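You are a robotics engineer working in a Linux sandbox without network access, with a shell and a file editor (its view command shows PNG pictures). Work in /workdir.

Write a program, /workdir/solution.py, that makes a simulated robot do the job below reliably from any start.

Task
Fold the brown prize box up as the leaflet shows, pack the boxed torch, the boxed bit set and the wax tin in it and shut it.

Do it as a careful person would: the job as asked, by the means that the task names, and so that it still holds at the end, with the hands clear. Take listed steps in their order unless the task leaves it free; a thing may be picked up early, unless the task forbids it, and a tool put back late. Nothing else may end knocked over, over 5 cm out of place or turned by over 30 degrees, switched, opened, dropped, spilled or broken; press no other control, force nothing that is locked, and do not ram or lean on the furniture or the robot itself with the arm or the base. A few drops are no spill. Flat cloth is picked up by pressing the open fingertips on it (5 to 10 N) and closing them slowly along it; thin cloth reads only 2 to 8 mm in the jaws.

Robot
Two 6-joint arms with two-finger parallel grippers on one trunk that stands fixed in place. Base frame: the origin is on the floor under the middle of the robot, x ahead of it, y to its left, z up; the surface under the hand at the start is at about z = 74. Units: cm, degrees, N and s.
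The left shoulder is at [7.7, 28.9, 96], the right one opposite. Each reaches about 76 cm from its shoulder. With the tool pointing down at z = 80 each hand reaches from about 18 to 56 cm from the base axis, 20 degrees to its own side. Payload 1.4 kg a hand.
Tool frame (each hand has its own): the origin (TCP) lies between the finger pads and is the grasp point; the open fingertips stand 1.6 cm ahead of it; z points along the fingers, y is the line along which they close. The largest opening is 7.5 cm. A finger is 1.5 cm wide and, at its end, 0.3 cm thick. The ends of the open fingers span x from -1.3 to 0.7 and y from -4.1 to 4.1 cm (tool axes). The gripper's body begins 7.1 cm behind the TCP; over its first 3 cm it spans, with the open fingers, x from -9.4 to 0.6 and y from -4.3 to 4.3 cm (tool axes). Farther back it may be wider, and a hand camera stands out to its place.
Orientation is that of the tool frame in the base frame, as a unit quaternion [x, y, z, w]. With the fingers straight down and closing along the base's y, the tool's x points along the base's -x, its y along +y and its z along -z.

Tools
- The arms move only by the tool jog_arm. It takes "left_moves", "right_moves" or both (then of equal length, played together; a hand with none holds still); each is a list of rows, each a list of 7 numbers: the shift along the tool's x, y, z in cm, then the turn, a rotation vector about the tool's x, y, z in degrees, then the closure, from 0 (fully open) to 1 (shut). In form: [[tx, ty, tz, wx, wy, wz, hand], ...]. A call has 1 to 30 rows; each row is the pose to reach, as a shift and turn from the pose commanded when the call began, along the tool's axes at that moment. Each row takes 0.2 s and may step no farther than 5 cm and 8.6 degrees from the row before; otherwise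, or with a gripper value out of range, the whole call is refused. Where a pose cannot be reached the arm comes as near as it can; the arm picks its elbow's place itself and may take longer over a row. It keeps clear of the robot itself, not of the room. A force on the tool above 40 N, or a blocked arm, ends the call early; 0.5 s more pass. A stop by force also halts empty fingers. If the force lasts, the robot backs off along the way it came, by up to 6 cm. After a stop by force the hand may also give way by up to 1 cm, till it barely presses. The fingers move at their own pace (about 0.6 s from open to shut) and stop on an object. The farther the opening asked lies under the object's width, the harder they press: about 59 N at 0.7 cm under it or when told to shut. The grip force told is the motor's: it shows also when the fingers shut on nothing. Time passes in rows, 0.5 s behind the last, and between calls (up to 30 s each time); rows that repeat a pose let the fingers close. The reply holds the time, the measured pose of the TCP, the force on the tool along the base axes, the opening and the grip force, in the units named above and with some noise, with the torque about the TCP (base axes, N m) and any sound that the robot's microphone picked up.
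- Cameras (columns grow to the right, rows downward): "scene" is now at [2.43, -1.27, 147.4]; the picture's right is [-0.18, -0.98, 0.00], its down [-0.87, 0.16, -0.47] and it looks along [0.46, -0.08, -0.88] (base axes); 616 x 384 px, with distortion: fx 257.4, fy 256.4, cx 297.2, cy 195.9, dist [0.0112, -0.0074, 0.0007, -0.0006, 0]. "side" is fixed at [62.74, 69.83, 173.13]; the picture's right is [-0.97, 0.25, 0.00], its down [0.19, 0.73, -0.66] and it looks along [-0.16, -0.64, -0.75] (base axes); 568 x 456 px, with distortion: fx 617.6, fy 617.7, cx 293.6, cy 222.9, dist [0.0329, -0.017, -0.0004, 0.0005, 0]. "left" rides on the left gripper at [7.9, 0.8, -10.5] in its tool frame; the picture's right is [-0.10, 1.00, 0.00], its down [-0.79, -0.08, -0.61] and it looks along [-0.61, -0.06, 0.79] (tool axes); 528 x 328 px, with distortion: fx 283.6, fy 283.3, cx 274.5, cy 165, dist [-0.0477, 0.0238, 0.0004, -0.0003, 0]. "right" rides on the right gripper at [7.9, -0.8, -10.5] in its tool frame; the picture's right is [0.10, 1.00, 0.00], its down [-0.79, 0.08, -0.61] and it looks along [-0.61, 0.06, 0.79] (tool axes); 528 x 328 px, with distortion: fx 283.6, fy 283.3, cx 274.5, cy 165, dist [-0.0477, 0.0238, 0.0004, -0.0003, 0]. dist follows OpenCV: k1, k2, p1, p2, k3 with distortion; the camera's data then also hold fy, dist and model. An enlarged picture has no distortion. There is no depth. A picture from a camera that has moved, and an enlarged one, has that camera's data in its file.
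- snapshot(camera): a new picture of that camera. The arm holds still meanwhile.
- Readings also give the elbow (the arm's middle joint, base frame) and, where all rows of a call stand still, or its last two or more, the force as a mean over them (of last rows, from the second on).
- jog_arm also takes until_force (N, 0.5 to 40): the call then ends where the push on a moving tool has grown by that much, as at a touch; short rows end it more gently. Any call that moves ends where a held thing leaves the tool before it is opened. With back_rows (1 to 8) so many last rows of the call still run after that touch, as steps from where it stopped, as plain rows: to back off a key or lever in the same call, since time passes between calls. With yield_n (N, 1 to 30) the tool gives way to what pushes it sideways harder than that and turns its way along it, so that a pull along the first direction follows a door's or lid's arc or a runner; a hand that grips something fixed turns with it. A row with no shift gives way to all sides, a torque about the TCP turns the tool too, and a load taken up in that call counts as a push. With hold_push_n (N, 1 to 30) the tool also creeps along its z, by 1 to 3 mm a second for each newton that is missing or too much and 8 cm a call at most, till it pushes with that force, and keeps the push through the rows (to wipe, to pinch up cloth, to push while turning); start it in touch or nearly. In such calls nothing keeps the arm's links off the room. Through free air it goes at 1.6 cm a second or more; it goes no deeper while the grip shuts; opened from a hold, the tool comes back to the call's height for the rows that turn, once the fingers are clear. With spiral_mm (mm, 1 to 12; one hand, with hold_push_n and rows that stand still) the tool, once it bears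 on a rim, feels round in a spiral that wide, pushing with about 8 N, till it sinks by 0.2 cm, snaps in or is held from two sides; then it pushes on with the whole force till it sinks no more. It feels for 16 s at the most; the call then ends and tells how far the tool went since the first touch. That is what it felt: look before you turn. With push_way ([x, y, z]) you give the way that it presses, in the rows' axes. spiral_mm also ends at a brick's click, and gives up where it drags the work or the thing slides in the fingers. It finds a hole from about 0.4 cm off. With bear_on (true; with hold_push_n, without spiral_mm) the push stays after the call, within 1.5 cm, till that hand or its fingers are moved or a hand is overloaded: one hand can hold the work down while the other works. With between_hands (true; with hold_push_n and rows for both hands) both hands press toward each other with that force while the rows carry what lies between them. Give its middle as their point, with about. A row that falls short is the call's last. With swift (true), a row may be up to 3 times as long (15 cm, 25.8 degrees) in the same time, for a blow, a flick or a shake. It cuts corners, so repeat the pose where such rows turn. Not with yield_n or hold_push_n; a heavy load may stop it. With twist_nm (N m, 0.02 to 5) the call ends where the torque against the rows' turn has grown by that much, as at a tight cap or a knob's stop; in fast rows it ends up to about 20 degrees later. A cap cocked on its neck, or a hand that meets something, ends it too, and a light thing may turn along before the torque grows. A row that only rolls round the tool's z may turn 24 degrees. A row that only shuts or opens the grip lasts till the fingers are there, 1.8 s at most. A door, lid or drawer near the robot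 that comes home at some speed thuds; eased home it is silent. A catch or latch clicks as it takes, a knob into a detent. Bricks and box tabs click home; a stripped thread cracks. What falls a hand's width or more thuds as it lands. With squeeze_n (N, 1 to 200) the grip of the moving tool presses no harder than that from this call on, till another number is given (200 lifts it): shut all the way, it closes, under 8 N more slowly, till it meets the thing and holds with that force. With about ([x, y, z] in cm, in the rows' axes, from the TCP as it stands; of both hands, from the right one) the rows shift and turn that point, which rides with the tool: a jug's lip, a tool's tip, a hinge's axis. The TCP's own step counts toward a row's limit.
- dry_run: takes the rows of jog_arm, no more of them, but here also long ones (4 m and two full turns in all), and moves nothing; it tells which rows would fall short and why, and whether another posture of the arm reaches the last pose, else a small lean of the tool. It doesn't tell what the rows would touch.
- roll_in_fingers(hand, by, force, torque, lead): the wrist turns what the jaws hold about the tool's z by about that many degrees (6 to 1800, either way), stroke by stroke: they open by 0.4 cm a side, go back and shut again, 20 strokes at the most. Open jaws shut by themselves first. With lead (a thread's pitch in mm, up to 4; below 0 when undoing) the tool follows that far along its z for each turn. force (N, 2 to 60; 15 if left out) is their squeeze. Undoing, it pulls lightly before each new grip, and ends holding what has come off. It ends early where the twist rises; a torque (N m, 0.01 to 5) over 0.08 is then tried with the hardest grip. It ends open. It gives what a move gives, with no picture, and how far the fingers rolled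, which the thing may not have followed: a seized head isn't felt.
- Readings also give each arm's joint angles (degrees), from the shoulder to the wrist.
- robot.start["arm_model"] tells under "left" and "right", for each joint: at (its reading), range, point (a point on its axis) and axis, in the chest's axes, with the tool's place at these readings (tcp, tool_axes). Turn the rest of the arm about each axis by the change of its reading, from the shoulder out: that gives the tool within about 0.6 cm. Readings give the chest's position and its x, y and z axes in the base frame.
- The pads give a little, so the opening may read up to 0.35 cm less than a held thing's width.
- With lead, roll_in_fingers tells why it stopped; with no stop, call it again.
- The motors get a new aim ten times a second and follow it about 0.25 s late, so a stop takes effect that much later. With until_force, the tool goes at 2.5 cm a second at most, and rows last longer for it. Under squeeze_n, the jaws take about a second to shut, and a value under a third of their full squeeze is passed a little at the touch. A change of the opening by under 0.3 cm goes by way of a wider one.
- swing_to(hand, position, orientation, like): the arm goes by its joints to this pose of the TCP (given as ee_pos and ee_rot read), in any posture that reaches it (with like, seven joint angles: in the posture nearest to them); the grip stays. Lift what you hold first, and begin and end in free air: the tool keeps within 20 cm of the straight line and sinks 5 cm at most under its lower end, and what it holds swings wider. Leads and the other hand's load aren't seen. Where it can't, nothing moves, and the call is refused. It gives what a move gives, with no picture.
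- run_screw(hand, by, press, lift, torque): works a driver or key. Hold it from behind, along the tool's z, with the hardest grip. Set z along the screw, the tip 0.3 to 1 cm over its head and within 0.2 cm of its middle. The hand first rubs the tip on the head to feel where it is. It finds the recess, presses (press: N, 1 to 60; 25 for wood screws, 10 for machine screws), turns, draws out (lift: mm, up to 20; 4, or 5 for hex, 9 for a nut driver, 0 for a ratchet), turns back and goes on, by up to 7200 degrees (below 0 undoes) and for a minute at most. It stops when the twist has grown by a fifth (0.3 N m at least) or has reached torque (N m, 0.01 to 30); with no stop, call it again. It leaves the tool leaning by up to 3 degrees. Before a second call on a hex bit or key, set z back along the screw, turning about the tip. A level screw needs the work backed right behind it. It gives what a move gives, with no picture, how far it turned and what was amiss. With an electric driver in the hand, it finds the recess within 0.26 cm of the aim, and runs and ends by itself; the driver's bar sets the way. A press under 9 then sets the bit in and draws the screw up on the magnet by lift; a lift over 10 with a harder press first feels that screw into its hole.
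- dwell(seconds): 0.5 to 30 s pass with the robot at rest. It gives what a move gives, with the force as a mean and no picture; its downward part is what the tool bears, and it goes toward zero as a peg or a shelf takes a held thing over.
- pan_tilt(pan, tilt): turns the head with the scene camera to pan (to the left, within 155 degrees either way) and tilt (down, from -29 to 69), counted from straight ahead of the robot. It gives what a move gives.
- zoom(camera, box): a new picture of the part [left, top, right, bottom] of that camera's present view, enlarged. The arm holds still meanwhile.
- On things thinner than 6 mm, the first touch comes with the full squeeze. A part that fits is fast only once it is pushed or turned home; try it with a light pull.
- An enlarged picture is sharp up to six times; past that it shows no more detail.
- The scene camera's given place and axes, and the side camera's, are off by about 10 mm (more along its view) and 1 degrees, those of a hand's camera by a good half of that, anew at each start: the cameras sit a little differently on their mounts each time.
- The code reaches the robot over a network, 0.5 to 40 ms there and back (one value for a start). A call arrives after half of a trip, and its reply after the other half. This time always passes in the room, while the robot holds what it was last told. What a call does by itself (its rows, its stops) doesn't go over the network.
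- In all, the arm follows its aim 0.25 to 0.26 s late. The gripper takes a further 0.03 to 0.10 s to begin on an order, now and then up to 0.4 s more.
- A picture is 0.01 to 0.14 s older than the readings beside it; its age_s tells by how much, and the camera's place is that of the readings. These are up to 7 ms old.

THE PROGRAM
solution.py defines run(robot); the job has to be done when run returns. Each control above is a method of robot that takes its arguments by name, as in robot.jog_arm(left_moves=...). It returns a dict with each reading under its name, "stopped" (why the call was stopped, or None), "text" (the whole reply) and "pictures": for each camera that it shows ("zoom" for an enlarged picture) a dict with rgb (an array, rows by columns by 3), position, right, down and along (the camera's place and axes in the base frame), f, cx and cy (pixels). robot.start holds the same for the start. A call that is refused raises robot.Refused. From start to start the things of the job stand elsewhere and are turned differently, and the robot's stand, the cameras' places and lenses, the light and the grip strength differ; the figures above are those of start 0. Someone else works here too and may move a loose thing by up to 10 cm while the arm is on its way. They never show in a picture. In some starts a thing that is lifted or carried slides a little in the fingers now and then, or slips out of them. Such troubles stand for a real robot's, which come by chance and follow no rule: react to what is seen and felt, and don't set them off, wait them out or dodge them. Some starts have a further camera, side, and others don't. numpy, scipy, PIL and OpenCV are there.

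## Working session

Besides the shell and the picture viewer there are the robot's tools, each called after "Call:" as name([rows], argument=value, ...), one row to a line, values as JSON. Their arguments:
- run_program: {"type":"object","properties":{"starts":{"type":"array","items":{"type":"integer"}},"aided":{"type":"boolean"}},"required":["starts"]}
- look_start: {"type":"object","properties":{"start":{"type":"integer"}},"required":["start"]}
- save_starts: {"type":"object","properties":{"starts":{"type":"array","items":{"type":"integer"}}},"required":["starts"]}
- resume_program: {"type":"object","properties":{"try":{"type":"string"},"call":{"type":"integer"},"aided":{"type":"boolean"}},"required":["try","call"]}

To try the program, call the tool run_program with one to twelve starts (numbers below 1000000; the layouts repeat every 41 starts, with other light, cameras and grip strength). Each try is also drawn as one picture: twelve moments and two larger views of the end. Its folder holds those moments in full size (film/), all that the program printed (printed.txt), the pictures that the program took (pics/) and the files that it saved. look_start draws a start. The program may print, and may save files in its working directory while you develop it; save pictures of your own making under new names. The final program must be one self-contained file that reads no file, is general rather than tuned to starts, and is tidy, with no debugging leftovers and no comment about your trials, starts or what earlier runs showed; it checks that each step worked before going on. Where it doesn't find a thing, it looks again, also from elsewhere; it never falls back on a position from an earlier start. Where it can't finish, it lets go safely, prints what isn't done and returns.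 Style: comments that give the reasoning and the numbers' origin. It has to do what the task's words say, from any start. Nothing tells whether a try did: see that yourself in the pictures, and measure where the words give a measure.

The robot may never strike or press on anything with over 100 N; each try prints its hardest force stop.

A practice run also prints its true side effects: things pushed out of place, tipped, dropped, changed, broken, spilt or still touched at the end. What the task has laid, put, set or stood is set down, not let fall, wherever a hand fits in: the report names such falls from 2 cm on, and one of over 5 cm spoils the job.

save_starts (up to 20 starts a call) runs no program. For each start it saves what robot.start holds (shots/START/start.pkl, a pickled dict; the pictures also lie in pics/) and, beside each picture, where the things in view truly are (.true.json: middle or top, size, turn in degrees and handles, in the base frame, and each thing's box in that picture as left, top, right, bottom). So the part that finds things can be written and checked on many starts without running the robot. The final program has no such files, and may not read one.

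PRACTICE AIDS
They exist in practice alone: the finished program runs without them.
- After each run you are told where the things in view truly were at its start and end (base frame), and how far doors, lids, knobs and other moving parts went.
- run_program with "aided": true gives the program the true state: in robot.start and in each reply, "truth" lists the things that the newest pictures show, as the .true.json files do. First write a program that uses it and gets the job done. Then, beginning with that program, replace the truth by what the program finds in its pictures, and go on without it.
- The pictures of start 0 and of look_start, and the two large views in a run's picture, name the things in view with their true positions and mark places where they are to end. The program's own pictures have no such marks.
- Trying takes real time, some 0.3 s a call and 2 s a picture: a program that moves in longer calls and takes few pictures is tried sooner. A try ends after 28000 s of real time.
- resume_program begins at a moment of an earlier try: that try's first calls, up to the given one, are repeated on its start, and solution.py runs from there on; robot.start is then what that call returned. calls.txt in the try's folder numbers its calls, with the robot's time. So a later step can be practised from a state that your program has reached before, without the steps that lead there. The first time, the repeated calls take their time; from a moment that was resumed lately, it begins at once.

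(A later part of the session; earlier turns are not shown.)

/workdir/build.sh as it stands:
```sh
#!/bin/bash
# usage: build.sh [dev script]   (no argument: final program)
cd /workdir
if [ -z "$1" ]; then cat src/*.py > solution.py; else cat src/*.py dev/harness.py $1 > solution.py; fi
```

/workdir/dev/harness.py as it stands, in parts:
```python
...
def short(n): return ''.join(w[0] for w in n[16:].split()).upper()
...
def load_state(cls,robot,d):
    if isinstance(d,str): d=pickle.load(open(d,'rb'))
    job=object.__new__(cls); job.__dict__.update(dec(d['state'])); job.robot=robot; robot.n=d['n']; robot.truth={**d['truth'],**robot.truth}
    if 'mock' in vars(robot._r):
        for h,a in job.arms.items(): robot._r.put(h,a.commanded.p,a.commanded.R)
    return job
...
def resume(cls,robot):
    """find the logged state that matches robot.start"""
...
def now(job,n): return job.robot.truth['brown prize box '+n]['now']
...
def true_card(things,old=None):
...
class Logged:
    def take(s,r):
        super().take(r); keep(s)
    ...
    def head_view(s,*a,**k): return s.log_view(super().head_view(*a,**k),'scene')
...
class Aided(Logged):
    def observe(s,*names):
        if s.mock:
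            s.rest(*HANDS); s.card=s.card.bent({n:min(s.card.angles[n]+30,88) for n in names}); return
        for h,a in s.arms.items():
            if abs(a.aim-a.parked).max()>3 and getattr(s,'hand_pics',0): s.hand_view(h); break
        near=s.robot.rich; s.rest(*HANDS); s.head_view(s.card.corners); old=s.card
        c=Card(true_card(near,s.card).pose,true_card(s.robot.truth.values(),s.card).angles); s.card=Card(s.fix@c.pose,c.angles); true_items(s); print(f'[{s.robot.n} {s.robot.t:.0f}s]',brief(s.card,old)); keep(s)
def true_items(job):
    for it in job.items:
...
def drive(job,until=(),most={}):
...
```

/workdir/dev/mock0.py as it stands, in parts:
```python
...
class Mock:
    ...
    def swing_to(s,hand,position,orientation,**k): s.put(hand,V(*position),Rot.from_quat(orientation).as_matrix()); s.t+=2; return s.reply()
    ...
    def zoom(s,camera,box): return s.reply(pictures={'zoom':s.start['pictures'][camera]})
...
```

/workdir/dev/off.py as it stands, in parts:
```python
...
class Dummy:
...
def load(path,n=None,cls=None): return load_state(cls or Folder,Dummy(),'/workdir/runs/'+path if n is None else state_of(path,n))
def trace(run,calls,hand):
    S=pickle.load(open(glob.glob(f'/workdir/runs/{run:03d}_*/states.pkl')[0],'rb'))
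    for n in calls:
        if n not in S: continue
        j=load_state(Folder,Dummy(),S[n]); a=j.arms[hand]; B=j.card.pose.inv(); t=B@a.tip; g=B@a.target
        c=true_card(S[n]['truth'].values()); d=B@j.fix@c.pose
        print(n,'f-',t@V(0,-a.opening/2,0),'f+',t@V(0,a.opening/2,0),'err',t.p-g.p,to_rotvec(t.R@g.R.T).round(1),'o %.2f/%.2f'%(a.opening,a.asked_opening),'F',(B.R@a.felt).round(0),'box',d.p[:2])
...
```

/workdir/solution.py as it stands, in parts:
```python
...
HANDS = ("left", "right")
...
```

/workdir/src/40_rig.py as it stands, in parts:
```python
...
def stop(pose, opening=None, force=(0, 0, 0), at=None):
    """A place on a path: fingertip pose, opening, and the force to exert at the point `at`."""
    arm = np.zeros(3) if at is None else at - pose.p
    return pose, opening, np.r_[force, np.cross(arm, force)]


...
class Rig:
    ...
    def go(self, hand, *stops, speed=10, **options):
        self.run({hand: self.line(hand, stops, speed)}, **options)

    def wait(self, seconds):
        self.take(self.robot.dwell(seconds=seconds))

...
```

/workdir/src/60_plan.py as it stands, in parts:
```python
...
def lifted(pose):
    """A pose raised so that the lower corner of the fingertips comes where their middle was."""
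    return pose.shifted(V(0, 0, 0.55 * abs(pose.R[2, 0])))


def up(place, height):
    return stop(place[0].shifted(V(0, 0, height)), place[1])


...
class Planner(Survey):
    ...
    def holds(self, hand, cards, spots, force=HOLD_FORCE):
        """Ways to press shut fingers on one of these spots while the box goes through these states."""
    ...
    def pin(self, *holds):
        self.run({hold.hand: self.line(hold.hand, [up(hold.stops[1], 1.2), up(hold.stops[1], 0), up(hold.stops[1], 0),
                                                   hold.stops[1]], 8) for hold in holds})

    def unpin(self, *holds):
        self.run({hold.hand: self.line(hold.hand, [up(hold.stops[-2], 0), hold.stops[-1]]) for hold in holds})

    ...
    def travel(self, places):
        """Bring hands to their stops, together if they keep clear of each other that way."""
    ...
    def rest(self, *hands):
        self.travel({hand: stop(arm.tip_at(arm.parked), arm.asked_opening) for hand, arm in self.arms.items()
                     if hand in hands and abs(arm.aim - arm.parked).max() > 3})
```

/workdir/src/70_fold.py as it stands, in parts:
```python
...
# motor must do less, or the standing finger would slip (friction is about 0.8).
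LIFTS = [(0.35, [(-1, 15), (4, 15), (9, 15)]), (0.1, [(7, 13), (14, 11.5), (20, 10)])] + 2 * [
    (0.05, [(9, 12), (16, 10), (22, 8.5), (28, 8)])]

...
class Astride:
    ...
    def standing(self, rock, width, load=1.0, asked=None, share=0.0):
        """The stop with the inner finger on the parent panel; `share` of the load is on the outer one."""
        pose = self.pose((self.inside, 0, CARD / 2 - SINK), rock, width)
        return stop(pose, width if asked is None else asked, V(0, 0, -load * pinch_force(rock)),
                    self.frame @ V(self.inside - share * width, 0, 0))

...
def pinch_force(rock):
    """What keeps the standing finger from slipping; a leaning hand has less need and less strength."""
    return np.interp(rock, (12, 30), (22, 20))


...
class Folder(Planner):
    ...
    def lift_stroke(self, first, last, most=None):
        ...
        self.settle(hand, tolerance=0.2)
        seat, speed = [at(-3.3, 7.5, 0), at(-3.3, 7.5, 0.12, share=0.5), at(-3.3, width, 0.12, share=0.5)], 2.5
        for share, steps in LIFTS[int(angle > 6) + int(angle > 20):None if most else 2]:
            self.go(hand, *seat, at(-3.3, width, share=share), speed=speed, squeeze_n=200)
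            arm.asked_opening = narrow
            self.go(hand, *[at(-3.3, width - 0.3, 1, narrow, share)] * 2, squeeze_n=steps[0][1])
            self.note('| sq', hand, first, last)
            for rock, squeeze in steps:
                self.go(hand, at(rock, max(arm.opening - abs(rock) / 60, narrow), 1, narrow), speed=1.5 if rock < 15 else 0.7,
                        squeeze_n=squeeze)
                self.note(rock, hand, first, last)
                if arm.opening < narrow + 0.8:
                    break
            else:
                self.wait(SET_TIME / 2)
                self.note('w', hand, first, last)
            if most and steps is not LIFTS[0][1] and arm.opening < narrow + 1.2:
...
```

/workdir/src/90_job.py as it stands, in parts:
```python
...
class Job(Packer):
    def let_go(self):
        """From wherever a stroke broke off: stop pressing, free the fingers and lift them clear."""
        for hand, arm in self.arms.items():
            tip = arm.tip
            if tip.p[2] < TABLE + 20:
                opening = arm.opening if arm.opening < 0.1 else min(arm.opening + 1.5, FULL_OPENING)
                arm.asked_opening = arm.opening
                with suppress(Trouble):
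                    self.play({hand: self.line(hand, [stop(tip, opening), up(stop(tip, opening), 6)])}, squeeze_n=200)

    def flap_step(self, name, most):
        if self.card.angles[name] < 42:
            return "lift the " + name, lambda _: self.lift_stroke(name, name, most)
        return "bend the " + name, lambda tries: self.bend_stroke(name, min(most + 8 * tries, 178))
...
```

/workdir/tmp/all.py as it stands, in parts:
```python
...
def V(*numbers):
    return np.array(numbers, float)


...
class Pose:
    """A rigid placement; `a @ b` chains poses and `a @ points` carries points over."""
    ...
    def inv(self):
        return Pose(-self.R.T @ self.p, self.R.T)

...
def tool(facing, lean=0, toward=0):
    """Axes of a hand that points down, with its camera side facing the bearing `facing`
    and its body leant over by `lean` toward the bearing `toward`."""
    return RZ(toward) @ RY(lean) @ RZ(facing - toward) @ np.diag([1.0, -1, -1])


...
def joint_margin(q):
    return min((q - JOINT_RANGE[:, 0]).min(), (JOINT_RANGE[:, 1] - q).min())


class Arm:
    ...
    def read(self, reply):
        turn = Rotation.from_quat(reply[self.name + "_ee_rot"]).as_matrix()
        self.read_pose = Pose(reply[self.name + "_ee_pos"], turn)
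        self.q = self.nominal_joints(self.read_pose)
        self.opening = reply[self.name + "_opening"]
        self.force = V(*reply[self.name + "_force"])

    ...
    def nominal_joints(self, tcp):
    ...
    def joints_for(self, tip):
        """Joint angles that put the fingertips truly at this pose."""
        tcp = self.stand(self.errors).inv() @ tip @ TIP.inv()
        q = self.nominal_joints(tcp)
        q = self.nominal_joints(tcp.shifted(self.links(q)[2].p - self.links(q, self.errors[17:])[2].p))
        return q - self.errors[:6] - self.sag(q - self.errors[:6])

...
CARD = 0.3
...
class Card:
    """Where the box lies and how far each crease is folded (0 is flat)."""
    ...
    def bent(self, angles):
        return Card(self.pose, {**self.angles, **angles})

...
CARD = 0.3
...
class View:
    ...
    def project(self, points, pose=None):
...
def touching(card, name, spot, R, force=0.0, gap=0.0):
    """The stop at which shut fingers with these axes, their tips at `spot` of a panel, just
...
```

View /workdir/start0/pics/000_side.png

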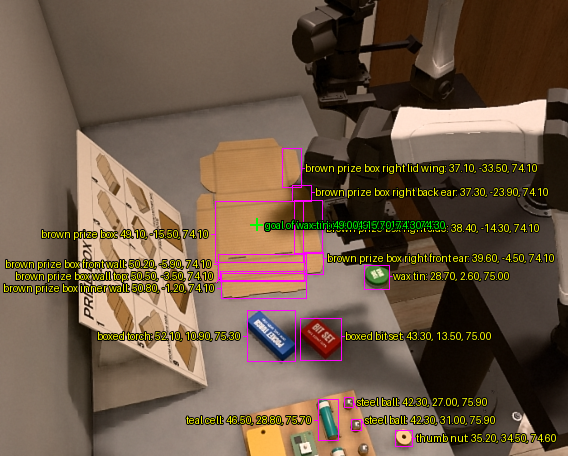

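```bash
cd /workdir; ls runs/034_start16 | head -40; ls runs/034_start16/film; cat runs/034_start16/printed.txt | cut -c1-600
```

```text
calls.txt
film
film.png
index.pkl
peek_0172.png
pics
printed.txt
solution.py
states.pkl
view_0064.pkl
view_0066.pkl
view_0092.pkl
view_0094.pkl
view_0105.pkl
view_0107.pkl
view_0118.pkl
view_0120.pkl
view_0138.pkl
view_0140.pkl
view_0157.pkl
view_0159.pkl
view_0174.pkl
view_0176.pkl
00_113s.png
01_131s.png
02_141s.png
03_159s.png
04_180s.png
05_206s.png
06_217s.png
07_246s.png
08_275s.png
09_307s.png
10_323s.png
11_346s.png
[66 132s] (35.8,-11.9,2.0) 
lift near side <1.00 r[-9  0]z[-1  0]> | sq:0/6.8 -1:3/6.8 4:12/6.7 9:19/6.6 w:20/6.6 | sq:5/6.7 7:21/6.6 14:32/6.1 20:39/5.5 w:39/5.5 | sq:17/5.7 9:36/5.2 16:43/4.5 22:49/4.2 28:52/3.9 held:51/3.6 [94 184s] (36.9,-12.1,0.8) ns=26
lift near side <1.00 r[-9  0]z[-1  0]> | sq:26/6.6 9:48/6.1 16:62/5.0 22:68/4.1 held:67/3.2 [107 213s] (38.4,-12.2,-0.1) ns=37
lift near side <1.00 r[-9  0]z[-1  0]> | sq:44/6.3 9:89/4.0 held:132/2.4 [120 240s] (38.2,-12.2,0.1) ns=76
lift far side <1.00 r[9 0]z[1 0]> | sq:0/6.8 -1:3/6.8 4:11/6.8 9:20/6.7 w:20/6.7 | sq:6/6.8 7:22/6.7 14:8/4.2 20:8/3.2 held:8/1.8 [140 279s] (38.6,-12.1,-0.2) fs=8
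lift far side <1.00 r[9 0]z[1 0]> | sq:8/6.7 7:26/6.4 14:27/5.6 20:34/5.2 w:34/5.2 | sq:14/5.6 9:27/4.3 16:26/3.7 held:38/3.6 [159 320s] (37.3,-12.0,0.9) fs=17
lift far side <1.00 r[9 0]z[1 0]> | sq:17/6.6 7:36/6.3 14:47/5.9 20:46/4.5 w:41/3.6   >>[171] stopped in row 5 (right hand): the arm was blocked (hand on something outside); the commanded pose is now the measured one
TROUBLE a move was stopped (stopped in row 5 (right hand): the arm was blocked (hand on something 
[172]  r[9.4 0.4 1.8]e[-0.   0.1  0. ]o3.1F[0 0 0] (37.9,-11.7,1.2) fs=24
[176 346s] (36.7,-11.9,1.7) fs=24
HALT lift the far side
end call 176 t 346.4 cpu 3
```

```bash
cd /workdir; cat > tmp/t.py <<'E'
import sys;sys.path.insert(0,'/workdir/dev')
from off import *
trace(34,range(96,104),'right'); print()
trace(34,range(123,137),'right'); print()
trace(34,range(142,156),'right')
E
python tmp/t.py | cut -c1-170
```

```text
96 f- [-5.27  0.01  1.02] f+ [-12.76   0.06   0.59] err [0.03 0.03 0.07] [ 0.1  0.1 -0.4] o 7.50/7.50 F [ 0. -0. -2.] box [-0.01  0.01]
97 f- [-5.78  0.14 -0.07] f+ [-12.84   0.14  -0.28] err [-0.49  0.14  0.08] [ 0.5  1.6 -0. ] o 7.07/7.05 F [ -2.  -1. -25.] box [-0.01  0.01]
98 f- [-5.86  0.16 -0.04] f+ [-12.47   0.17  -0.24] err [-0.5   0.16  0.11] [ 0.   1.5 -0. ] o 6.61/3.56 F [ -1.  -1. -27.] box [-0.12  0.01]
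99 f- [-5.74  0.21 -0.05] f+ [-11.77   0.2    0.93] err [-0.27  0.2  -0.01] [0.2 0.2 0. ] o 6.10/3.56 F [ -3.  -0. -22.] box [-0.13  0.01]
100 f- [-6.2   0.27  0.  ] f+ [-11.     0.25   1.49] err [-0.5   0.26 -0.01] [ 0.6  1.3 -0. ] o 5.02/3.56 F [ -2.  -0. -20.] box [0.02 0.02]
101 f- [-6.74  0.25  0.01] f+ [-10.43   0.26   1.71] err [-1.13  0.26  0.04] [ 0.5  2.9 -0.4] o 4.06/3.56 F [ -0.  -0. -19.] box [0.34 0.02]
102 f- [-7.08  0.15  0.04] f+ [-9.79  0.18  1.79] err [-1.92  0.17  0.47] [ 0.2  4.5 -0.8] o 3.22/2.09 F [  1.  -1. -20.] box [0.99 0.02]
103 f- [-7.09  0.15  0.04] f+ [-9.78  0.18  1.78] err [-1.92  0.17  0.46] [ 0.2  4.5 -0.8] o 3.20/2.09 F [  1.  -1. -20.] box [0.99 0.02]

123 f- [13.07 -0.1   0.35] f+ [ 5.6  -0.08  0.8 ] err [-0.05 -0.09 -0.16] [ 0.   0.2 -0.1] o 7.49/7.50 F [-1.  1.  1.] box [-0.01  0.01]
124 f- [12.82 -0.05 -0.54] f+ [ 5.79  0.   -0.18] err [ 0.14 -0.02 -0.11] [-0.2 -0.4 -0.4] o 7.04/7.05 F [  1.   1. -21.] box [-0.01  0.01]
125 f- [12.71 -0.06 -0.52] f+ [ 5.86 -0.01 -0.21] err [ 0.27 -0.03 -0.12] [-0.  -0.7 -0.4] o 6.85/3.21 F [  1.   1. -21.] box [0.06 0.02]
126 f- [12.71 -0.06 -0.29] f+ [ 5.86  0.   -0.2 ] err [ 0.23 -0.03 -0.13] [-0.  -0.2 -0.5] o 6.85/3.21 F [  3.   1. -20.] box [0.06 0.02]
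127 f- [12.59 -0.05  0.29] f+ [ 5.81  0.01 -0.16] err [ 0.17 -0.02 -0.12] [ 0.   0.2 -0.5] o 6.80/3.21 F [  3.   1. -19.] box [0.06 0.02]
128 f- [12.36 -0.06  0.93] f+ [ 5.76 -0.02 -0.14] err [ 0.12 -0.04 -0.08] [ 0.2 -0.1 -0.3] o 6.69/3.21 F [  2.   1. -17.] box [0.07 0.02]
129 f- [12.36 -0.06  0.93] f+ [ 5.78 -0.02 -0.14] err [ 0.13 -0.04 -0.08] [ 0.2 -0.1 -0.3] o 6.67/3.21 F [  2.   1. -17.] box [0.06 0.03]
130 f- [13.08 -0.05 -0.48] f+ [ 6.03 -0.06 -0.21] err [ 0.39 -0.06 -0.09] [-0.6 -1.1  0.1] o 7.06/7.05 F [  2.   1. -21.] box [0.08 0.04]
131 f- [12.77  0.04 -0.45] f+ [ 6.    0.02 -0.19] err [ 0.37  0.03 -0.08] [-0.6 -1.1  0.2] o 6.78/3.21 F [  2.   1. -22.] box [0.07 0.04]
132 f- [12.46  0.01  0.65] f+ [ 5.85 -0.01 -0.16] err [ 0.2   0.   -0.11] [0.3 0.  0.2] o 6.66/3.21 F [  2.   1. -18.] box [0.09 0.04]
133 f- [10.33  0.01  0.84] f+ [ 6.2   0.02 -0.12] err [-0.51  0.02 -0.37] [-0.   0.9 -0.1] o 4.24/3.21 F [  2.   1. -17.] box [0.15 0.09]
134 f- [ 9.12 -0.    0.9 ] f+ [ 6.09 -0.01 -0.2 ] err [ 0.12 -0.   -0.26] [0.1 0.  0.1] o 3.22/3.21 F [ -0.   1. -16.] box [0.26 0.11]
135 f- [7.82 0.03 0.71] f+ [ 6.13  0.03 -0.19] err [ 0.21  0.03 -0.13] [-0.1  0.1  0. ] o 1.92/1.86 F [  0.   0. -21.] box [0.33 0.13]
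136 f- [7.7  0.1  0.66] f+ [ 6.15  0.09 -0.16] err [ 0.15  0.09 -0.14] [-0.2  0.2  0.2] o 1.76/1.86 F [  1.   0. -21.] box [0.36 0.16]

142 f- [13.06  0.2   0.28] f+ [5.58 0.13 0.73] err [-0.05  0.17 -0.23] [0.3 0.1 0.5] o 7.49/7.50 F [-0.  0. -2.] box [-0.02 -0.02]
143 f- [12.99  0.02  0.34] f+ [ 5.52 -0.01  0.81] err [-0.12  0.01 -0.16] [-0.1  0.3  0.2] o 7.49/7.50 F [ 0. -0.  1.] box [-0.02 -0.02]
144 f- [13.05  0.29 -0.51] f+ [ 5.98  0.24 -0.22] err [ 0.37  0.27 -0.11] [ 0.5 -0.9  0.3] o 7.07/7.05 F [  2.   0. -19.] box [ 0.02 -0.02]
145 f- [12.71  0.21 -0.52] f+ [ 6.03  0.18 -0.22] err [ 0.38  0.2  -0.13] [ 0.4 -0.7  0.2] o 6.69/3.23 F [  2.   1. -20.] box [ 0.02 -0.02]
146 f- [12.33  0.2   0.68] f+ [ 5.95  0.18 -0.17] err [ 0.25  0.19 -0.09] [ 0.4 -0.6  0.3] o 6.43/3.23 F [  2.   1. -18.] box [ 0.02 -0.02]
147 f- [11.81  0.27  1.31] f+ [ 6.43  0.27 -0.13] err [ 0.48  0.27 -0.11] [ 0.7 -1.   0.1] o 5.57/3.23 F [  1.   1. -16.] box [-0.24  0.01]
148 f- [11.28  0.17  1.61] f+ [ 6.37  0.18 -0.25] err [ 0.74  0.17 -0.16] [ 0.7 -0.8  0.2] o 5.25/3.23 F [ -1.   1. -14.] box [-0.3 -0. ]
149 f- [11.3   0.19  1.64] f+ [ 6.41  0.2  -0.22] err [ 0.77  0.2  -0.13] [ 0.7 -0.8  0.2] o 5.23/3.23 F [ -1.   1. -14.] box [-0.3 -0. ]
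150 f- [13.91  0.33 -0.26] f+ [ 6.85  0.26 -0.19] err [1.23 0.3  0.03] [-0.  -2.7  0.5] o 7.06/7.05 F [  2.   1. -22.] box [-0.28 -0.  ]
151 f- [12.47  0.33 -0.37] f+ [ 6.9   0.3  -0.21] err [ 0.69  0.32 -0.04] [ 0.4 -1.7  0.3] o 5.58/3.23 F [  2.   1. -20.] box [-0.25  0.01]
152 f- [11.65  0.41  0.72] f+ [ 7.43  0.4  -0.15] err [ 1.23  0.4  -0.09] [ 1.  -2.7  0.3] o 4.32/3.23 F [  0.   1. -16.] box [-0.5   0.01]
153 f- [10.99  0.46  1.12] f+ [ 7.5   0.47 -0.1 ] err [1.67 0.47 0.  ] [ 1.4 -3.3  0.2] o 3.70/3.23 F [ -2.   1. -14.] box [-0.82 -0.01]
154 f- [10.19  0.65  1.76] f+ [ 7.07  0.66 -0.15] err [1.87 0.65 0.41] [ 1.5 -3.3  0.7] o 3.66/1.87 F [ -3.   1. -18.] box [-1.03  0.04]
155 f- [10.1   0.61  1.72] f+ [ 6.98  0.62 -0.18] err [1.78 0.62 0.38] [ 1.5 -3.2  0.7] o 3.65/1.87 F [ -3.   1. -18.] box [-1.05  0.04]
```

```bash
cd /workdir; cat > tmp/t.py <<'E'
import sys;sys.path.insert(0,'/workdir/dev')
from off import *
for r in (33,34):
  for h in HANDS: trace(r,range(61,63),h)
  print()
E
python tmp/t.py | cut -c1-170; grep -n "TABLE_FRICTION =" runs/033*/solution.py; head -c 600 runs/033*/printed.txt
```

```text
61 f- [-8.11  3.54  0.19] f+ [-8.11  3.54  0.19] err [ 0.71 -0.2   0.24] [-0.5 -1.3  0.2] o 0.00/0.00 F [-4.  0. -9.] box [-1.84  0.17]
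62 f- [-4.05  3.43  5.62] f+ [-4.05  3.43  5.62] err [ 0.45  0.43 -0.33] [ 1.1 -0.6  0.1] o 0.00/0.00 F [-1. -1.  2.] box [ 2.68 -0.06]
61 f- [ -4.79 -18.69   0.25] f+ [ -4.79 -18.69   0.25] err [ 1.06 -0.17  0.3 ] [-0.2 -2.2 -0.1] o 0.00/0.00 F [-3.  1. -9.] box [-1.84  0.17]
62 f- [ -0.02 -19.04   5.97] f+ [ -0.02 -19.04   5.97] err [-0.02 -0.04  0.02] [0.1 0.1 0. ] o 0.00/0.00 F [0. 1. 3.] box [ 2.68 -0.06]

61 f- [-4.56  3.02  0.12] f+ [-4.56  3.02  0.12] err [-0.06  0.02  0.17] [0.3 0.1 0.2] o 0.00/0.00 F [ -0.  -0. -12.] box [ 0. -0.]
62 f- [-8.85  3.74  0.18] f+ [-8.85  3.74  0.18] err [-0.53  0.03  0.23] [0.2 0.9 0.1] o 0.00/0.00 F [-4.  1. -8.] box [-2.28  0.43]
61 f- [ -0.13 -18.99   0.18] f+ [ -0.13 -18.99   0.18] err [-0.13  0.01  0.23] [ 0.  -0.1 -0.1] o 0.00/0.00 F [ -0.   1. -11.] box [ 0. -0.]
62 f- [ -6.22 -18.43   0.19] f+ [ -6.22 -18.43   0.19] err [-0.87  0.12  0.24] [0.2 1.5 0.2] o 0.00/0.00 F [-4.  0. -8.] box [-2.28  0.43]

809:TABLE_FRICTION = 0.4
[65 130s] (36.4,-12.1,2.7) 
lift near side <1.00 r[-9  0]z[-1  0]> | sq:0/6.7 -1:3/6.7 5:0/5.4 12:0/3.4 | sq:0/6.7 10:0/3.5 held:0/1.8 [82 164s] (35.5,-12.0,3.3) 
lift near side <1.00 r[-9  0]z[-1  0]> | sq:0/6.8 -1:3/6.8 5:14/6.7 12:3/3.4 | sq:3/6.7 10:24/6.6 19:40/6.3 26:16/3.9 held:16/1.8 [102 202s] (34.7,-11.9,4.4) ns=16
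HALT lift the near side
end call 102 t 202.1 cpu 2
```

```bash
cd /workdir; python - <<'E'
import re
p='src/70_fold.py'; s=open(p).read()
s=s.replace("""LIFTS = [(0.35, [(-1, 15), (4, 15), (9, 15)]), (0.1, [(7, 13), (14, 11.5), (20, 10)])] + 2 * [
    (0.05, [(9, 12), (16, 10), (22, 8.5), (28, 8)])]""","""LIFTS = [(0.35, [(-1, 14), (4, 14), (9, 14)]), (0.1, [(7, 13), (13, 11.5), (19, 9)])] + 3 * [
    (0.05, [(7, 11), (13, 9), (18, 8), (23, 8)])]""")
s=s.replace("V(0, 0, -load * pinch_force(rock)),","self.frame.R @ V(0.22, 0, -1) * load * pinch_force(rock),")
s=s.replace("np.interp(rock, (12, 30), (22, 20))","np.interp(rock, (12, 30), (22, 17))")
s=s.replace("speed=1.5 if rock < 15 else 0.7","speed=1.5 if rock < 10 else 0.7")
open(p,'w').write(s)
E
cat > dev/x.py <<'E'
class Dev(Aided,Job): pass
def script(robot):
    job=resume(Dev,robot); job.tries=Counter()
    drive(job,most={'lift':2})
E
./build.sh dev/x.py; python dev/mock0.py 16 34 120 | tail -3 | cut -c1-200
```

```text
DONE
end call 363 t 531.0999999999993 cpu 34
mock ok 531.0999999999993 243
```

Call:
resume_program(try="runs/034_start16", call=120, aided=true)

```text
start 16: the program ran to its end; ended at 313 s after 40 calls; force stops 1, the hardest at 40 N; side effects: none; picture: runs/035_start16/film.png
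truly, at the start (base frame, cm): brown prize box middle [40.1, -11.9, 74.1], turned -177.0 degrees; boxed torch middle [54.6, 19.0, 75.3], turned -179.0 degrees; brown prize box inside top [40.1, -12.1, 74.3], turned -177.0 degrees; boxed bit set middle [30.2, 15.0, 75.0], turned -155.0 degrees; wax tin middle [40.4, 21.6, 75.0], turned 174.0 degrees; brown prize box right side middle [29.4, -12.4, 74.1], turned to 0.0 degrees (shut 90.0, open 0.0); brown prize box right front ear middle [29.0, -2.5, 74.1], turned to -0.0 degrees (shut 90.0, open 0.0); brown prize box right back ear middle [29.8, -22.0, 74.1], turned to 0.0 degrees (shut 90.0, open 0.0); brown prize box front wall middle [39.7, -2.2, 74.1], turned to -0.0 degrees (shut 90.0, open 0.0); steel ball middle [37.3, 32.0, 75.9], turned -90.0 degrees; brown prize box wall top middle [39.5, 0.2, 74.1], turned to 0.0 degrees (shut 90.0, open 0.0); brown prize box inner wall middle [39.4, 2.5, 74.1], turned to 0.0 degrees (shut 90.0, open 0.0); steel ball middle [37.3, 36.0, 75.9], turned -90.0 degrees; brown prize box back wall middle [40.5, -21.6, 74.1], turned to -0.0 degrees (shut 90.0, open 0.0); teal cell middle [41.5, 33.8, 75.7], turned -90.0 degrees; thumb nut middle [30.2, 39.5, 74.6], turned -90.0 degrees
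truly, at the end (base frame, cm): brown prize box middle [35.4, -11.8, 74.1], turned -179.0 degrees; boxed torch middle [54.6, 19.0, 75.3], turned -179.0 degrees; brown prize box inside top [35.4, -12.0, 74.3], turned -179.0 degrees; boxed bit set middle [30.2, 15.0, 75.0], turned -155.0 degrees; wax tin middle [40.4, 21.6, 75.0], turned 174.0 degrees; thumb nut middle [30.2, 39.5, 74.6], turned -90.0 degrees; thumb nut middle [30.2, 45.5, 74.6], turned -90.0 degrees; steel ball middle [37.3, 36.0, 75.9], turned -90.0 degrees; steel ball middle [37.3, 40.0, 75.9], turned -90.0 degrees; steel ball middle [37.3, 32.0, 75.9], turned -90.0 degrees; steel ball middle [37.3, 44.0, 75.9], turned -90.0 degrees; brown prize box right lid wing middle [26.1, -31.3, 74.2], turned to 0.2 degrees (shut 90.0, open 0.0); brown prize box lid flap middle [36.1, -39.5, 74.2], turned to 0.1 degrees (shut 90.0, open 0.0); teal cell middle [41.5, 33.8, 75.7], turned -90.0 degrees; teal cell middle [41.5, 42.2, 75.7], turned -90.0 degrees; brown prize box lid middle [35.9, -30.8, 74.2], turned to -0.2 degrees (shut 90.0, open 0.0)
truly, parts that move: brown prize box right side turns from 90 (shut) to 0 (open) degrees: 0 at the start, 0 to 132.5 on the way, 75.7 at the end; brown prize box right front ear turns from 90 (shut) to 0 (open) degrees: -0 at the start, -0.2 to -0 on the way, -0.2 at the end; brown prize box right back ear turns from 90 (shut) to 0 (open) degrees: 0 at the start, -0.1 to 0.5 on the way, -0.1 at the end; brown prize box front wall turns from 90 (shut) to 0 (open) degrees: -0 at the start, -0 to 0.7 on the way, 0.4 at the end; brown prize box wall top turns from 90 (shut) to 0 (open) degrees: 0 at the start, -0.1 to 0 on the way, -0.1 at the end; brown prize box inner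 wall turns from 90 (shut) to 0 (open) degrees: 0 at the start, 0 to 0 on the way, -0 at the end; brown prize box back wall turns from 90 (shut) to 0 (open) degrees: -0 at the start, -0 to 2.2 on the way, 0.1 at the end; brown prize box right lid wing turns from 90 (shut) to 0 (open) degrees: 0 at the start, 0 to 0.2 on the way, 0.2 at the end
resumed 034_start16 120
lift far side <1.00 r[9 0]z[1 0]> | sq:0/6.8 -1:4/6.8 4:12/6.7 9:20/6.6 w:20/6.6 | sq:5/6.7 7:22/6.6 13:30/6.0 19:32/5.1 w:31/4.9 | sq:13/5.0 7:27/4.2 13:34/4.2 18:40/4.1   >>[141] stopped in row 5 (right hand): the force on the tool passed its limit at 40 N (the readings are from after the stop); the commanded pose is now the me
TROUBLE a move was stopped (stopped in row 5 (right hand): the force on the tool passed its limit 
[142]  r[9.3 0.3 1.4]e[ 0.  -0.1 -0. ]o4.0F[0 0 0] (37.8,-11.9,-0.9) fs=17
[146 284s] (36.4,-12.2,1.6) fs=17
lift far side <1.00 r[9 0]z[1 0]> | sq:0/3.5 7:9/3.3 held:9/1.9 [160 313s] (34.4,-12.2,3.0) fs=9
HALT lift the far side
end call 160 t 313.4 cpu 1
```

```bash
cd /workdir; cat > tmp/t.py <<'E'
import sys;sys.path.insert(0,'/workdir/dev')
from off import *
trace(35,range(123,145),'right')
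S=pickle.load(open('/workdir/runs/035_start16/states.pkl','rb'))
for n in (124,128,132,133,134,135,139,140,141):
    j=load_state(Folder,Dummy(),S[n]); a=j.arms['right']; print(n,'q',a.q.round(0),'off',(a.nominal_joints(a.commanded)-a.q).round(1),'force',a.force,'push',a.push.round(0), S[n]['truth']['brown prize box']['centre'],S[n]['truth']['brown prize box']['tilt'])
E
python tmp/t.py | cut -c1-200
```

```text
123 f- [13.12 -0.16  0.39] f+ [ 5.65 -0.15  0.85] err [-0.   -0.15 -0.11] [-0.2  0.2  0. ] o 7.49/7.50 F [-0.  1.  1.] box [-0.01  0.01]
124 f- [12.59 -0.03 -0.66] f+ [ 5.53 -0.02 -0.26] err [-0.11 -0.02 -0.21] [-0.1 -0.  -0.1] o 7.07/7.05 F [ -4.   1. -19.] box [-0.01  0.01]
125 f- [12.35 -0.09 -0.71] f+ [ 5.58 -0.07 -0.29] err [-0.05 -0.07 -0.26] [-0.2  0.2 -0.1] o 6.78/3.21 F [ -4.   1. -20.] box [0.06 0.04]
126 f- [12.36 -0.05 -0.44] f+ [ 5.59 -0.03 -0.31] err [-0.05 -0.04 -0.27] [-0.   0.1 -0.2] o 6.77/3.21 F [ -2.   1. -18.] box [0.06 0.04]
127 f- [12.18 -0.11  0.12] f+ [ 5.5  -0.11 -0.3 ] err [-0.15 -0.11 -0.27] [0.  0.4 0. ] o 6.70/3.21 F [ -2.   1. -17.] box [0.06 0.04]
128 f- [11.9  -0.14  0.67] f+ [ 5.35 -0.13 -0.29] err [-0.26 -0.13 -0.27] [-0.1  0.7 -0.1] o 6.62/3.21 F [ -3.   1. -17.] box [0.06 0.05]
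129 f- [11.88 -0.15  0.66] f+ [ 5.33 -0.14 -0.3 ] err [-0.28 -0.14 -0.28] [-0.1  0.7 -0.1] o 6.62/3.21 F [ -3.   1. -17.] box [0.05 0.05]
130 f- [12.62  0.1  -0.64] f+ [ 5.61  0.07 -0.28] err [-0.05  0.09 -0.21] [-0.5 -0.4  0.3] o 7.02/7.05 F [ -3.   1. -21.] box [-0.02  0.06]
131 f- [12.36  0.   -0.7 ] f+ [ 5.65 -0.02 -0.33] err [-0.01 -0.01 -0.27] [-0.4 -0.2  0.2] o 6.72/3.21 F [ -3.   1. -20.] box [-0.    0.07]
132 f- [11.94 -0.05  0.4 ] f+ [ 5.38 -0.08 -0.3 ] err [-0.27 -0.06 -0.3 ] [-0.   1.   0.2] o 6.59/3.21 F [ -2.   1. -18.] box [0.01 0.07]
133 f- [11.38 -0.04  0.98] f+ [ 5.54 -0.08 -0.3 ] err [-0.3  -0.06 -0.33] [0.1 0.6 0.4] o 5.98/3.21 F [ -3.   1. -16.] box [-0.17  0.07]
134 f- [10.67 -0.01  1.37] f+ [ 5.85 -0.01 -0.27] err [-0.07 -0.01 -0.32] [0.4 0.2 0.1] o 5.10/3.21 F [ -5.   1. -14.] box [-0.66  0.03]
135 f- [10.59 -0.02  1.3 ] f+ [ 5.92 -0.02 -0.3 ] err [-0.07 -0.02 -0.37] [0.3 0.1 0.1] o 4.94/3.21 F [ -5.   1. -14.] box [-0.72  0.03]
136 f- [13.12  0.26 -0.52] f+ [ 6.11  0.21 -0.3 ] err [ 0.45  0.24 -0.16] [-0.3 -1.6  0.4] o 7.01/7.05 F [ -3.   1. -21.] box [-0.91  0.06]
137 f- [11.22  0.14 -0.64] f+ [ 6.21  0.13 -0.33] err [-0.3   0.14 -0.24] [-0.   0.2  0.1] o 5.02/3.21 F [ -2.   1. -20.] box [-0.9   0.07]
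138 f- [10.53  0.11  0.26] f+ [ 6.35  0.1  -0.3 ] err [ 0.36  0.11 -0.27] [ 0.6 -0.7  0.2] o 4.21/3.21 F [ -4.   1. -16.] box [-1.1   0.05]
139 f- [10.28  0.13  0.69] f+ [ 6.24  0.12 -0.32] err [ 0.66  0.12 -0.22] [ 0.7 -1.   0.3] o 4.16/3.21 F [ -5.   1. -15.] box [-1.11  0.06]
140 f- [10.1   0.12  1.05] f+ [ 6.2   0.11 -0.31] err [ 0.66  0.11 -0.18] [ 0.6 -1.2  0.4] o 4.13/3.21 F [ -6.   1. -13.] box [-1.13  0.06]
141 f- [11.05  0.25  2.22] f+ [7.48 0.26 0.53] err [1.89 0.26 0.69] [ 0.5 -2.4  0.1] o 3.95/3.21 F [ -6.   2. -13.] box [-1.49  0.05]
142 f- [11.05  0.25  2.22] f+ [7.48 0.26 0.53] err [ 0.04 -0.11 -0.04] [-0.   0.1 -0.1] o 3.95/3.21 F [0. 0. 0.] box [-1.49  0.05]
143 f- [10.87 -0.19  7.37] f+ [ 5.83 -0.19  5.28] err [-0.91 -0.45 -1.05] [-1.   2.8 -0.3] o 5.46/5.45 F [1. 0. 2.] box [-1.64  0.05]
144 f- [10.87 -0.19  7.37] f+ [ 5.83 -0.19  5.28] err [-0.91 -0.45 -1.05] [-1.   2.8 -0.3] o 5.46/5.45 F [1. 0. 2.] box [-1.64  0.05]
124 q [ 26.  61.  65.  55.   4. -60.] off [1.  6.8 3.8 0.6 5.5 1. ] force [ 5.4 -1.  20.3] push [ -5.  -0. -22.   0. -25.   0.] [39.3, -12.0, 74.1] 0
128 q [ 29.  50.  86.  36.  -1. -58.] off [1.1 6.1 4.6 3.2 5.9 2.3] force [10.2  1.4 19.6] push [ -5.  -0. -22.   0. -70.   0.] [39.4, -12.0, 74.1] 0
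132 q [ 28.  52.  82.  39.  -0. -59.] off [1.1 6.  4.8 2.  5.4 2.4] force [ 8.   0.5 19.4] push [ -5.  -0. -22.   0. -71.   0.] [39.3, -11.9, 74.1] 0
133 q [ 30.  47.  92.  29.  -3. -58.] off [1.1 6.2 4.2 5.5 6.4 3. ] force [ 6.1 -0.4 17.2] push [ -5.  -0. -22.   0. -65.   0.] [39.1, -11.9, 74.1] 0
134 q [ 31.  43. 100.  19.  -7. -57.] off [1.1 5.6 4.1 8.1 7.1 3.1] force [11.   1.5 15.5] push [ -4.  -0. -20.   0. -51.  -0.] [38.5, -12.0, 74.1] 0
135 q [ 31.  43. 101.  18.  -7. -57.] off [1.1 5.5 4.  8.3 7.2 3. ] force [ 6.2 -0.3 17.5] push [ -4.  -0. -20.   0. -51.  -0.] [38.4, -12.0, 74.1] 0
139 q [ 30.  46.  95.  25.  -4. -57.] off [1.4 5.8 4.9 7.9 7.5 3.3] force [ 9.6  0.6 18.1] push [ -5.  -0. -22.   0. -41.  -0.] [38.0, -11.9, 74.1] 0
140 q [ 32.  43. 101.  17.  -7. -57.] off [1.3 5.5 4.5 9.8 7.9 3.7] force [10.   0.2 16. ] push [ -4.  -0. -20.   0. -36.   0.] [38.0, -11.9, 74.1] 0
141 q [ 32.  41. 105.  11. -11. -57.] off [1.8 4.6 6.7 9.7 8.6 4.4] force [ 1.7 -0.2  0.9] push [ -4.  -0. -19.   0. -30.  -0.] [37.5, -11.9, 74.1] 0
```

```bash
cd /workdir; python - <<'E'
p='src/70_fold.py'; s=open(p).read()
s=s.replace("""LIFTS = [(0.35, [(-1, 14), (4, 14), (9, 14)]), (0.1, [(7, 13), (13, 11.5), (19, 9)])] + 3 * [
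    (0.05, [(7, 11), (13, 9), (18, 8), (23, 8)])]""","""LIFTS = [(0.35, [(-1, 14), (4, 14), (9, 13)]), (0.1, [(3, 11), (8, 10), (13, 7.5), (19, 5.5)])] + 3 * [
    (0.05, [(0, 8), (7, 7), (13, 5.5), (18, 4.5), (23, 4)])]""")
s=s.replace("speed=1.5 if rock < 10 else 0.7","speed=1.5 if rock < 5 else 0.7")
s=s.replace("V(0.22, 0, -1)","V(0.17, 0, -1)")
open(p,'w').write(s)
p='dev/harness.py'; s=open(p).read()
s=s.replace("""        near=s.robot.rich; s.rest(*HANDS); s.head_view(s.card.corners); old=s.card
        c=Card(true_card(near,s.card).pose,true_card(s.robot.truth.values(),s.card).angles)""","""        s.rest(*HANDS); s.head_view(s.card.corners); old=s.card
        s.robot.zoom(camera='side',box=tight(s))
        c=Card(true_card(s.robot.rich,s.card).pose,true_card(s.robot.truth.values(),s.card).angles)""")
s+='''
def tight(job):
    L=job.lenses['side']; uv=L.project(job.card.corners); size=V(*L.rgb.shape[1::-1])
    return [float(v) for v in (*np.clip(uv.min(0)-8,0,size),*np.clip(uv.max(0)+8,0,size))]
'''
open(p,'w').write(s)
E
cat > dev/x.py <<'E'
class Dev(Aided,Job): pass
def script(robot):
    job=resume(Dev,robot); job.tries=Counter()
    drive(job,most={'lift':1})
    print([short(t['name']) for t in robot.fresh])
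E
./build.sh dev/x.py
```

```text
(no output)
```

Call:
resume_program(try="runs/034_start16", call=120, aided=true)

```text
start 16: the program ran to its end; ended at 280 s after 22 calls; force stops 0; side effects: none; picture: runs/036_start16/film.png
truly, at the start (base frame, cm): brown prize box middle [40.1, -11.9, 74.1], turned -177.0 degrees; boxed torch middle [54.6, 19.0, 75.3], turned -179.0 degrees; brown prize box inside top [40.1, -12.1, 74.3], turned -177.0 degrees; boxed bit set middle [30.2, 15.0, 75.0], turned -155.0 degrees; wax tin middle [40.4, 21.6, 75.0], turned 174.0 degrees; brown prize box right side middle [29.4, -12.4, 74.1], turned to 0.0 degrees (shut 90.0, open 0.0); brown prize box right front ear middle [29.0, -2.5, 74.1], turned to -0.0 degrees (shut 90.0, open 0.0); brown prize box right back ear middle [29.8, -22.0, 74.1], turned to 0.0 degrees (shut 90.0, open 0.0); brown prize box front wall middle [39.7, -2.2, 74.1], turned to -0.0 degrees (shut 90.0, open 0.0); steel ball middle [37.3, 32.0, 75.9], turned -90.0 degrees; brown prize box wall top middle [39.5, 0.2, 74.1], turned to 0.0 degrees (shut 90.0, open 0.0); brown prize box inner wall middle [39.4, 2.5, 74.1], turned to 0.0 degrees (shut 90.0, open 0.0); steel ball middle [37.3, 36.0, 75.9], turned -90.0 degrees; brown prize box back wall middle [40.5, -21.6, 74.1], turned to -0.0 degrees (shut 90.0, open 0.0); teal cell middle [41.5, 33.8, 75.7], turned -90.0 degrees; thumb nut middle [30.2, 39.5, 74.6], turned -90.0 degrees
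truly, at the end (base frame, cm): brown prize box middle [39.3, -11.9, 74.1], turned 179.0 degrees; boxed torch middle [54.6, 19.0, 75.3], turned -179.0 degrees; brown prize box inside top [39.3, -12.1, 74.3], turned 179.0 degrees; boxed bit set middle [30.2, 15.0, 75.0], turned -155.0 degrees; wax tin middle [40.4, 21.6, 75.0], turned 174.0 degrees; thumb nut middle [30.2, 39.5, 74.6], turned -90.0 degrees; thumb nut middle [30.2, 45.5, 74.6], turned -90.0 degrees; steel ball middle [37.3, 36.0, 75.9], turned -90.0 degrees; steel ball middle [37.3, 40.0, 75.9], turned -90.0 degrees; steel ball middle [37.3, 32.0, 75.9], turned -90.0 degrees; steel ball middle [37.3, 44.0, 75.9], turned -90.0 degrees; brown prize box right lid wing middle [29.1, -30.9, 74.2], turned to 0.2 degrees (shut 90.0, open 0.0); teal cell middle [41.5, 33.8, 75.7], turned -90.0 degrees; teal cell middle [41.5, 42.2, 75.7], turned -90.0 degrees; brown prize box lid flap middle [38.6, -39.6, 74.2], turned to 0.1 degrees (shut 90.0, open 0.0); brown prize box right back ear middle [30.0, -21.4, 76.1], turned to -0.1 degrees (shut 90.0, open 0.0)
truly, parts that move: brown prize box right side turns from 90 (shut) to 0 (open) degrees: 0 at the start, 0 to 76.5 on the way, 76.3 at the end; brown prize box right front ear turns from 90 (shut) to 0 (open) degrees: -0 at the start, -0.2 to -0 on the way, -0.2 at the end; brown prize box right back ear turns from 90 (shut) to 0 (open) degrees: 0 at the start, -0.1 to 0 on the way, -0.1 at the end; brown prize box front wall turns from 90 (shut) to 0 (open) degrees: -0 at the start, -0 to 0.3 on the way, 0.2 at the end; brown prize box wall top turns from 90 (shut) to 0 (open) degrees: 0 at the start, 0 to 0 on the way, -0 at the end; brown prize box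 inner wall turns from 90 (shut) to 0 (open) degrees: 0 at the start, 0 to 0 on the way, -0 at the end; brown prize box back wall turns from 90 (shut) to 0 (open) degrees: -0 at the start, -0 to 0.1 on the way, 0.1 at the end; brown prize box right lid wing turns from 90 (shut) to 0 (open) degrees: 0.2 at the start, 0.2 to 0.2 on the way, 0.2 at the end
resumed 034_start16 120
lift far side <1.00 r[9 0]z[1 0]> | sq:1/6.7 -1:4/6.7 4:12/6.7 9:20/6.6 w:20/6.6 | sq:6/6.7 3:16/6.6 8:8/4.1 13:8/3.1 held:8/1.7 [142 280s] (38.3,-12.2,0.2) fs=8
HALT lift the far side
['', '', 'I', '', '', '', '', '', '', '', '', 'RLW', '', '', 'LF', 'RBE']
end call 142 t 280.0 cpu 1
```

```bash
cd /workdir; cat > tmp/t.py <<'E'
import sys;sys.path.insert(0,'/workdir/dev')
from off import *
trace(35,range(145,155),'right')
E
python tmp/t.py | cut -c1-170
```

```text
145 f- [-14.41 -30.03  26.43] f+ [-12.39 -24.98  26.05] err [ 0.1  -0.24  0.39] [-0.3  2.9  0.3] o 5.46/5.45 F [  2.  -1. -13.] box [-1.64  0.05]
146 f- [-13.35 -29.69  26.43] f+ [-11.18 -24.7   26.05] err [ 0.09 -0.25  0.39] [-0.2  2.9  0.3] o 5.46/5.45 F [  2.  -1. -13.] box [0.26 0.02]
147 f- [11.93 -0.06  4.48] f+ [ 4.47 -0.07  5.25] err [-1.06 -0.06 -0.89] [0.4 2.9 0.1] o 7.50/7.50 F [1. 1. 3.] box [0.26 0.02]
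148 f- [11.83  0.    0.15] f+ [ 4.38 -0.03  0.9 ] err [-1.15 -0.01 -0.21] [0.6 2.4 0.2] o 7.49/7.50 F [ 1.  0. -0.] box [0.13 0.01]
149 f- [12.   -0.06  0.21] f+ [ 4.55 -0.02  0.96] err [-0.98 -0.04 -0.15] [ 0.2  2.5 -0.3] o 7.49/7.50 F [ 2.  0. -1.] box [0.15 0.01]
150 f- [12.02 -0.08  0.22] f+ [ 4.57 -0.09  0.92] err [-0.96 -0.08 -0.17] [-0.5  2.1  0.1] o 7.49/7.50 F [ 3. -0. -0.] box [0.19 0.03]
151 f- [12.    0.01  0.22] f+ [ 4.55 -0.02  0.95] err [-0.98 -0.   -0.15] [-0.3  2.2  0.3] o 7.49/7.50 F [ 3. -1. -1.] box [0.19 0.03]
152 f- [11.6   0.17 -0.36] f+ [4.56 0.16 0.13] err [-0.95  0.17  0.14] [-0.9  0.7  0.2] o 7.06/7.05 F [ -1.  -1. -22.] box [ 0.07 -0.01]
153 f- [10.85  0.18 -0.33] f+ [ 7.38  0.17 -0.26] err [ 0.23  0.18 -0.05] [-0.8 -2.2  0.2] o 3.47/3.34 F [ -2.  -0. -19.] box [-0.22  0.02]
154 f- [10.18  0.14  0.24] f+ [ 6.93  0.11 -0.32] err [ 1.38  0.12 -0.2 ] [ 0.5 -2.7  0.6] o 3.30/3.34 F [ -5.   1. -15.] box [-0.24  0.02]
```

```bash
cd /workdir; python - <<'E'
p='dev/harness.py'; s=open(p).read()
s=s.replace("""        s.robot.zoom(camera='side',box=tight(s))\n""","")
open(p,'w').write(s)
p='src/40_rig.py'; s=open(p).read()
s=s.replace('''    def wait(self, seconds):''','''    def realign(self, hand):
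        """A stop shifts the pose that the robot counts rows from by an untold amount.
        A move to a pose given outright makes it known again."""
        arm = self.arms[hand]
        with suppress(self.robot.Refused):
            self.take(self.robot.swing_to(hand=hand, position=arm.commanded.p.tolist(),
                                          orientation=Rotation.from_matrix(arm.commanded.R).as_quat().tolist()))
            arm.trim = np.zeros(6)

    def wait(self, seconds):''')
open(p,'w').write(s)
p='src/90_job.py'; s=open(p).read()
s=s.replace('''squeeze_n=200)

    def flap_step''','''squeeze_n=200)
        for hand in HANDS:
            self.realign(hand)

    def flap_step''')
open(p,'w').write(s)
E
cat > dev/x.py <<'E'
class Dev(Aided,Job): pass
def script(robot):
    job=resume(Dev,robot); job.tries=Counter(); B=job.card.pose; L=job.arms['left']; A=job.arms['right']
    hold=job.holds('left',[job.card],V((2,3,CARD)),V(0,0,-24))[0]
    R=B.R@tool(90,20,-150)
    if joint_margin(A.joints_for(Pose(B@V(-10,0,5),R)))<5: R=B.R@tool(-90,20,-150)
    st=[touching(job.card.bent({'near side':a}),'near side',V(-3.3,0,0),R) for a in (60,80,90,100,110,120,130,140)]
    job.travel({'left':hold.stops[0],'right':up(st[0],5)}); job.pin(hold)
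    def show(): print('%.0f'%now(job,'right side'),(B.R.T@A.felt).round(1),(B.inv()@A.tip).p.round(1),robot.truth['brown prize box']['centre'][0],end='; ')
    for p in st+st[-2:0:-2]:
        job.go('right',p,speed=4); show()
    print('\ntip')
    job.go('right',up(st[0],5))
    R=B.R@tool(0,10,-120)
    p=lambda x,f:stop(lifted(Pose(B@V(x,-14,CARD-0.2),R)),0,V(0,0,-f))
    job.travel({'right':up(p(-2,0),6)}); job.go('right',up(p(-2,0),1.5)); job.go('right',up(p(2,0),1.5),speed=4); show(); job.go('right',up(p(-2,0),1.5),speed=4); show()
    q=lambda y,f:stop(lifted(Pose(B@V(2,y,CARD-0.2),R)),0,V(0,0,-f))
    job.go('right',up(q(-14,0),1),q(-14,0),q(-14,7)); print()
    for y in(-17,-20,-23,-19,-15,-11):
        job.go('right',q(y,7),speed=4); show(); print(robot.truth['brown prize box']['centre'][1],A.force)
    job.go('right',q(-14,0),up(q(-14,0),6)); job.unpin(hold); job.rest('left')
    print('table'); job.go('right',q(-14,0),q(-14,14))
    for y in(-17,-20,-23,-17,-12,-8):
        job.go('right',q(y,14),speed=4); show(); print(robot.truth['brown prize box']['centre'][1],A.force)
E
./build.sh dev/x.py; python dev/mock0.py 16 34 120 | tail -1 | cut -c1-200
```

```text
end call 135 t 23.899999999999995 cpu 1Traceback (most recent call last):
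  File "/workdir/dev/mock0.py", line 29, in <module>
    m=Mock(sys.argv[1]); m.at=tuple(map(int,sys.argv[2:4])); os.chdir('/workdir/tmp'); runpy.run_path('/workdir/solution.py')['run'](m); print('mock ok',m.t,m.n)
                                                                                       ~~~~~~~~~~~~~~~~~~~~~~~~~~~~~~~~~~~~~~~~~~~~~^^^
  File "/workdir/solution.py", line 1542, in run
    try: script(robot)
         ~~~~~~^^^^^^^
  File "/workdir/solution.py", line 1636, in script
    job.travel({'right':up(p(-2,0),6)}); job.go('right',up(p(-2,0),1.5)); job.go('right',up(p(2,0),1.5),speed=4); show(); job.go('right',up(p(-2,0),1.5),speed=4); show()
    ~~~~~~~~~~^^^^^^^^^^^^^^^^^^^^^^^^^
  File "/workdir/solution.py", line 999, in travel
    self.run({hand: path})
    ~~~~~~~~^^^^^^^^^^^^^^
  File "/workdir/solution.py", line 674, in run
    why = self.play(paths, **options)
  File "/workdir/solution.py", line 613, in play
    raise Trouble("a pose is out of reach")
<run_path>.Trouble: a pose is out of reach
```

```bash
cd /workdir; sed -i 's/R=B.R@tool(0,10,-120)/R=B.R@tool(180,0,0)/' dev/x.py; ./build.sh dev/x.py; python dev/mock0.py 16 34 120 2>&1| tail -1 | cut -c1-200
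```

```text
mock ok 66.00000000000001 36
```

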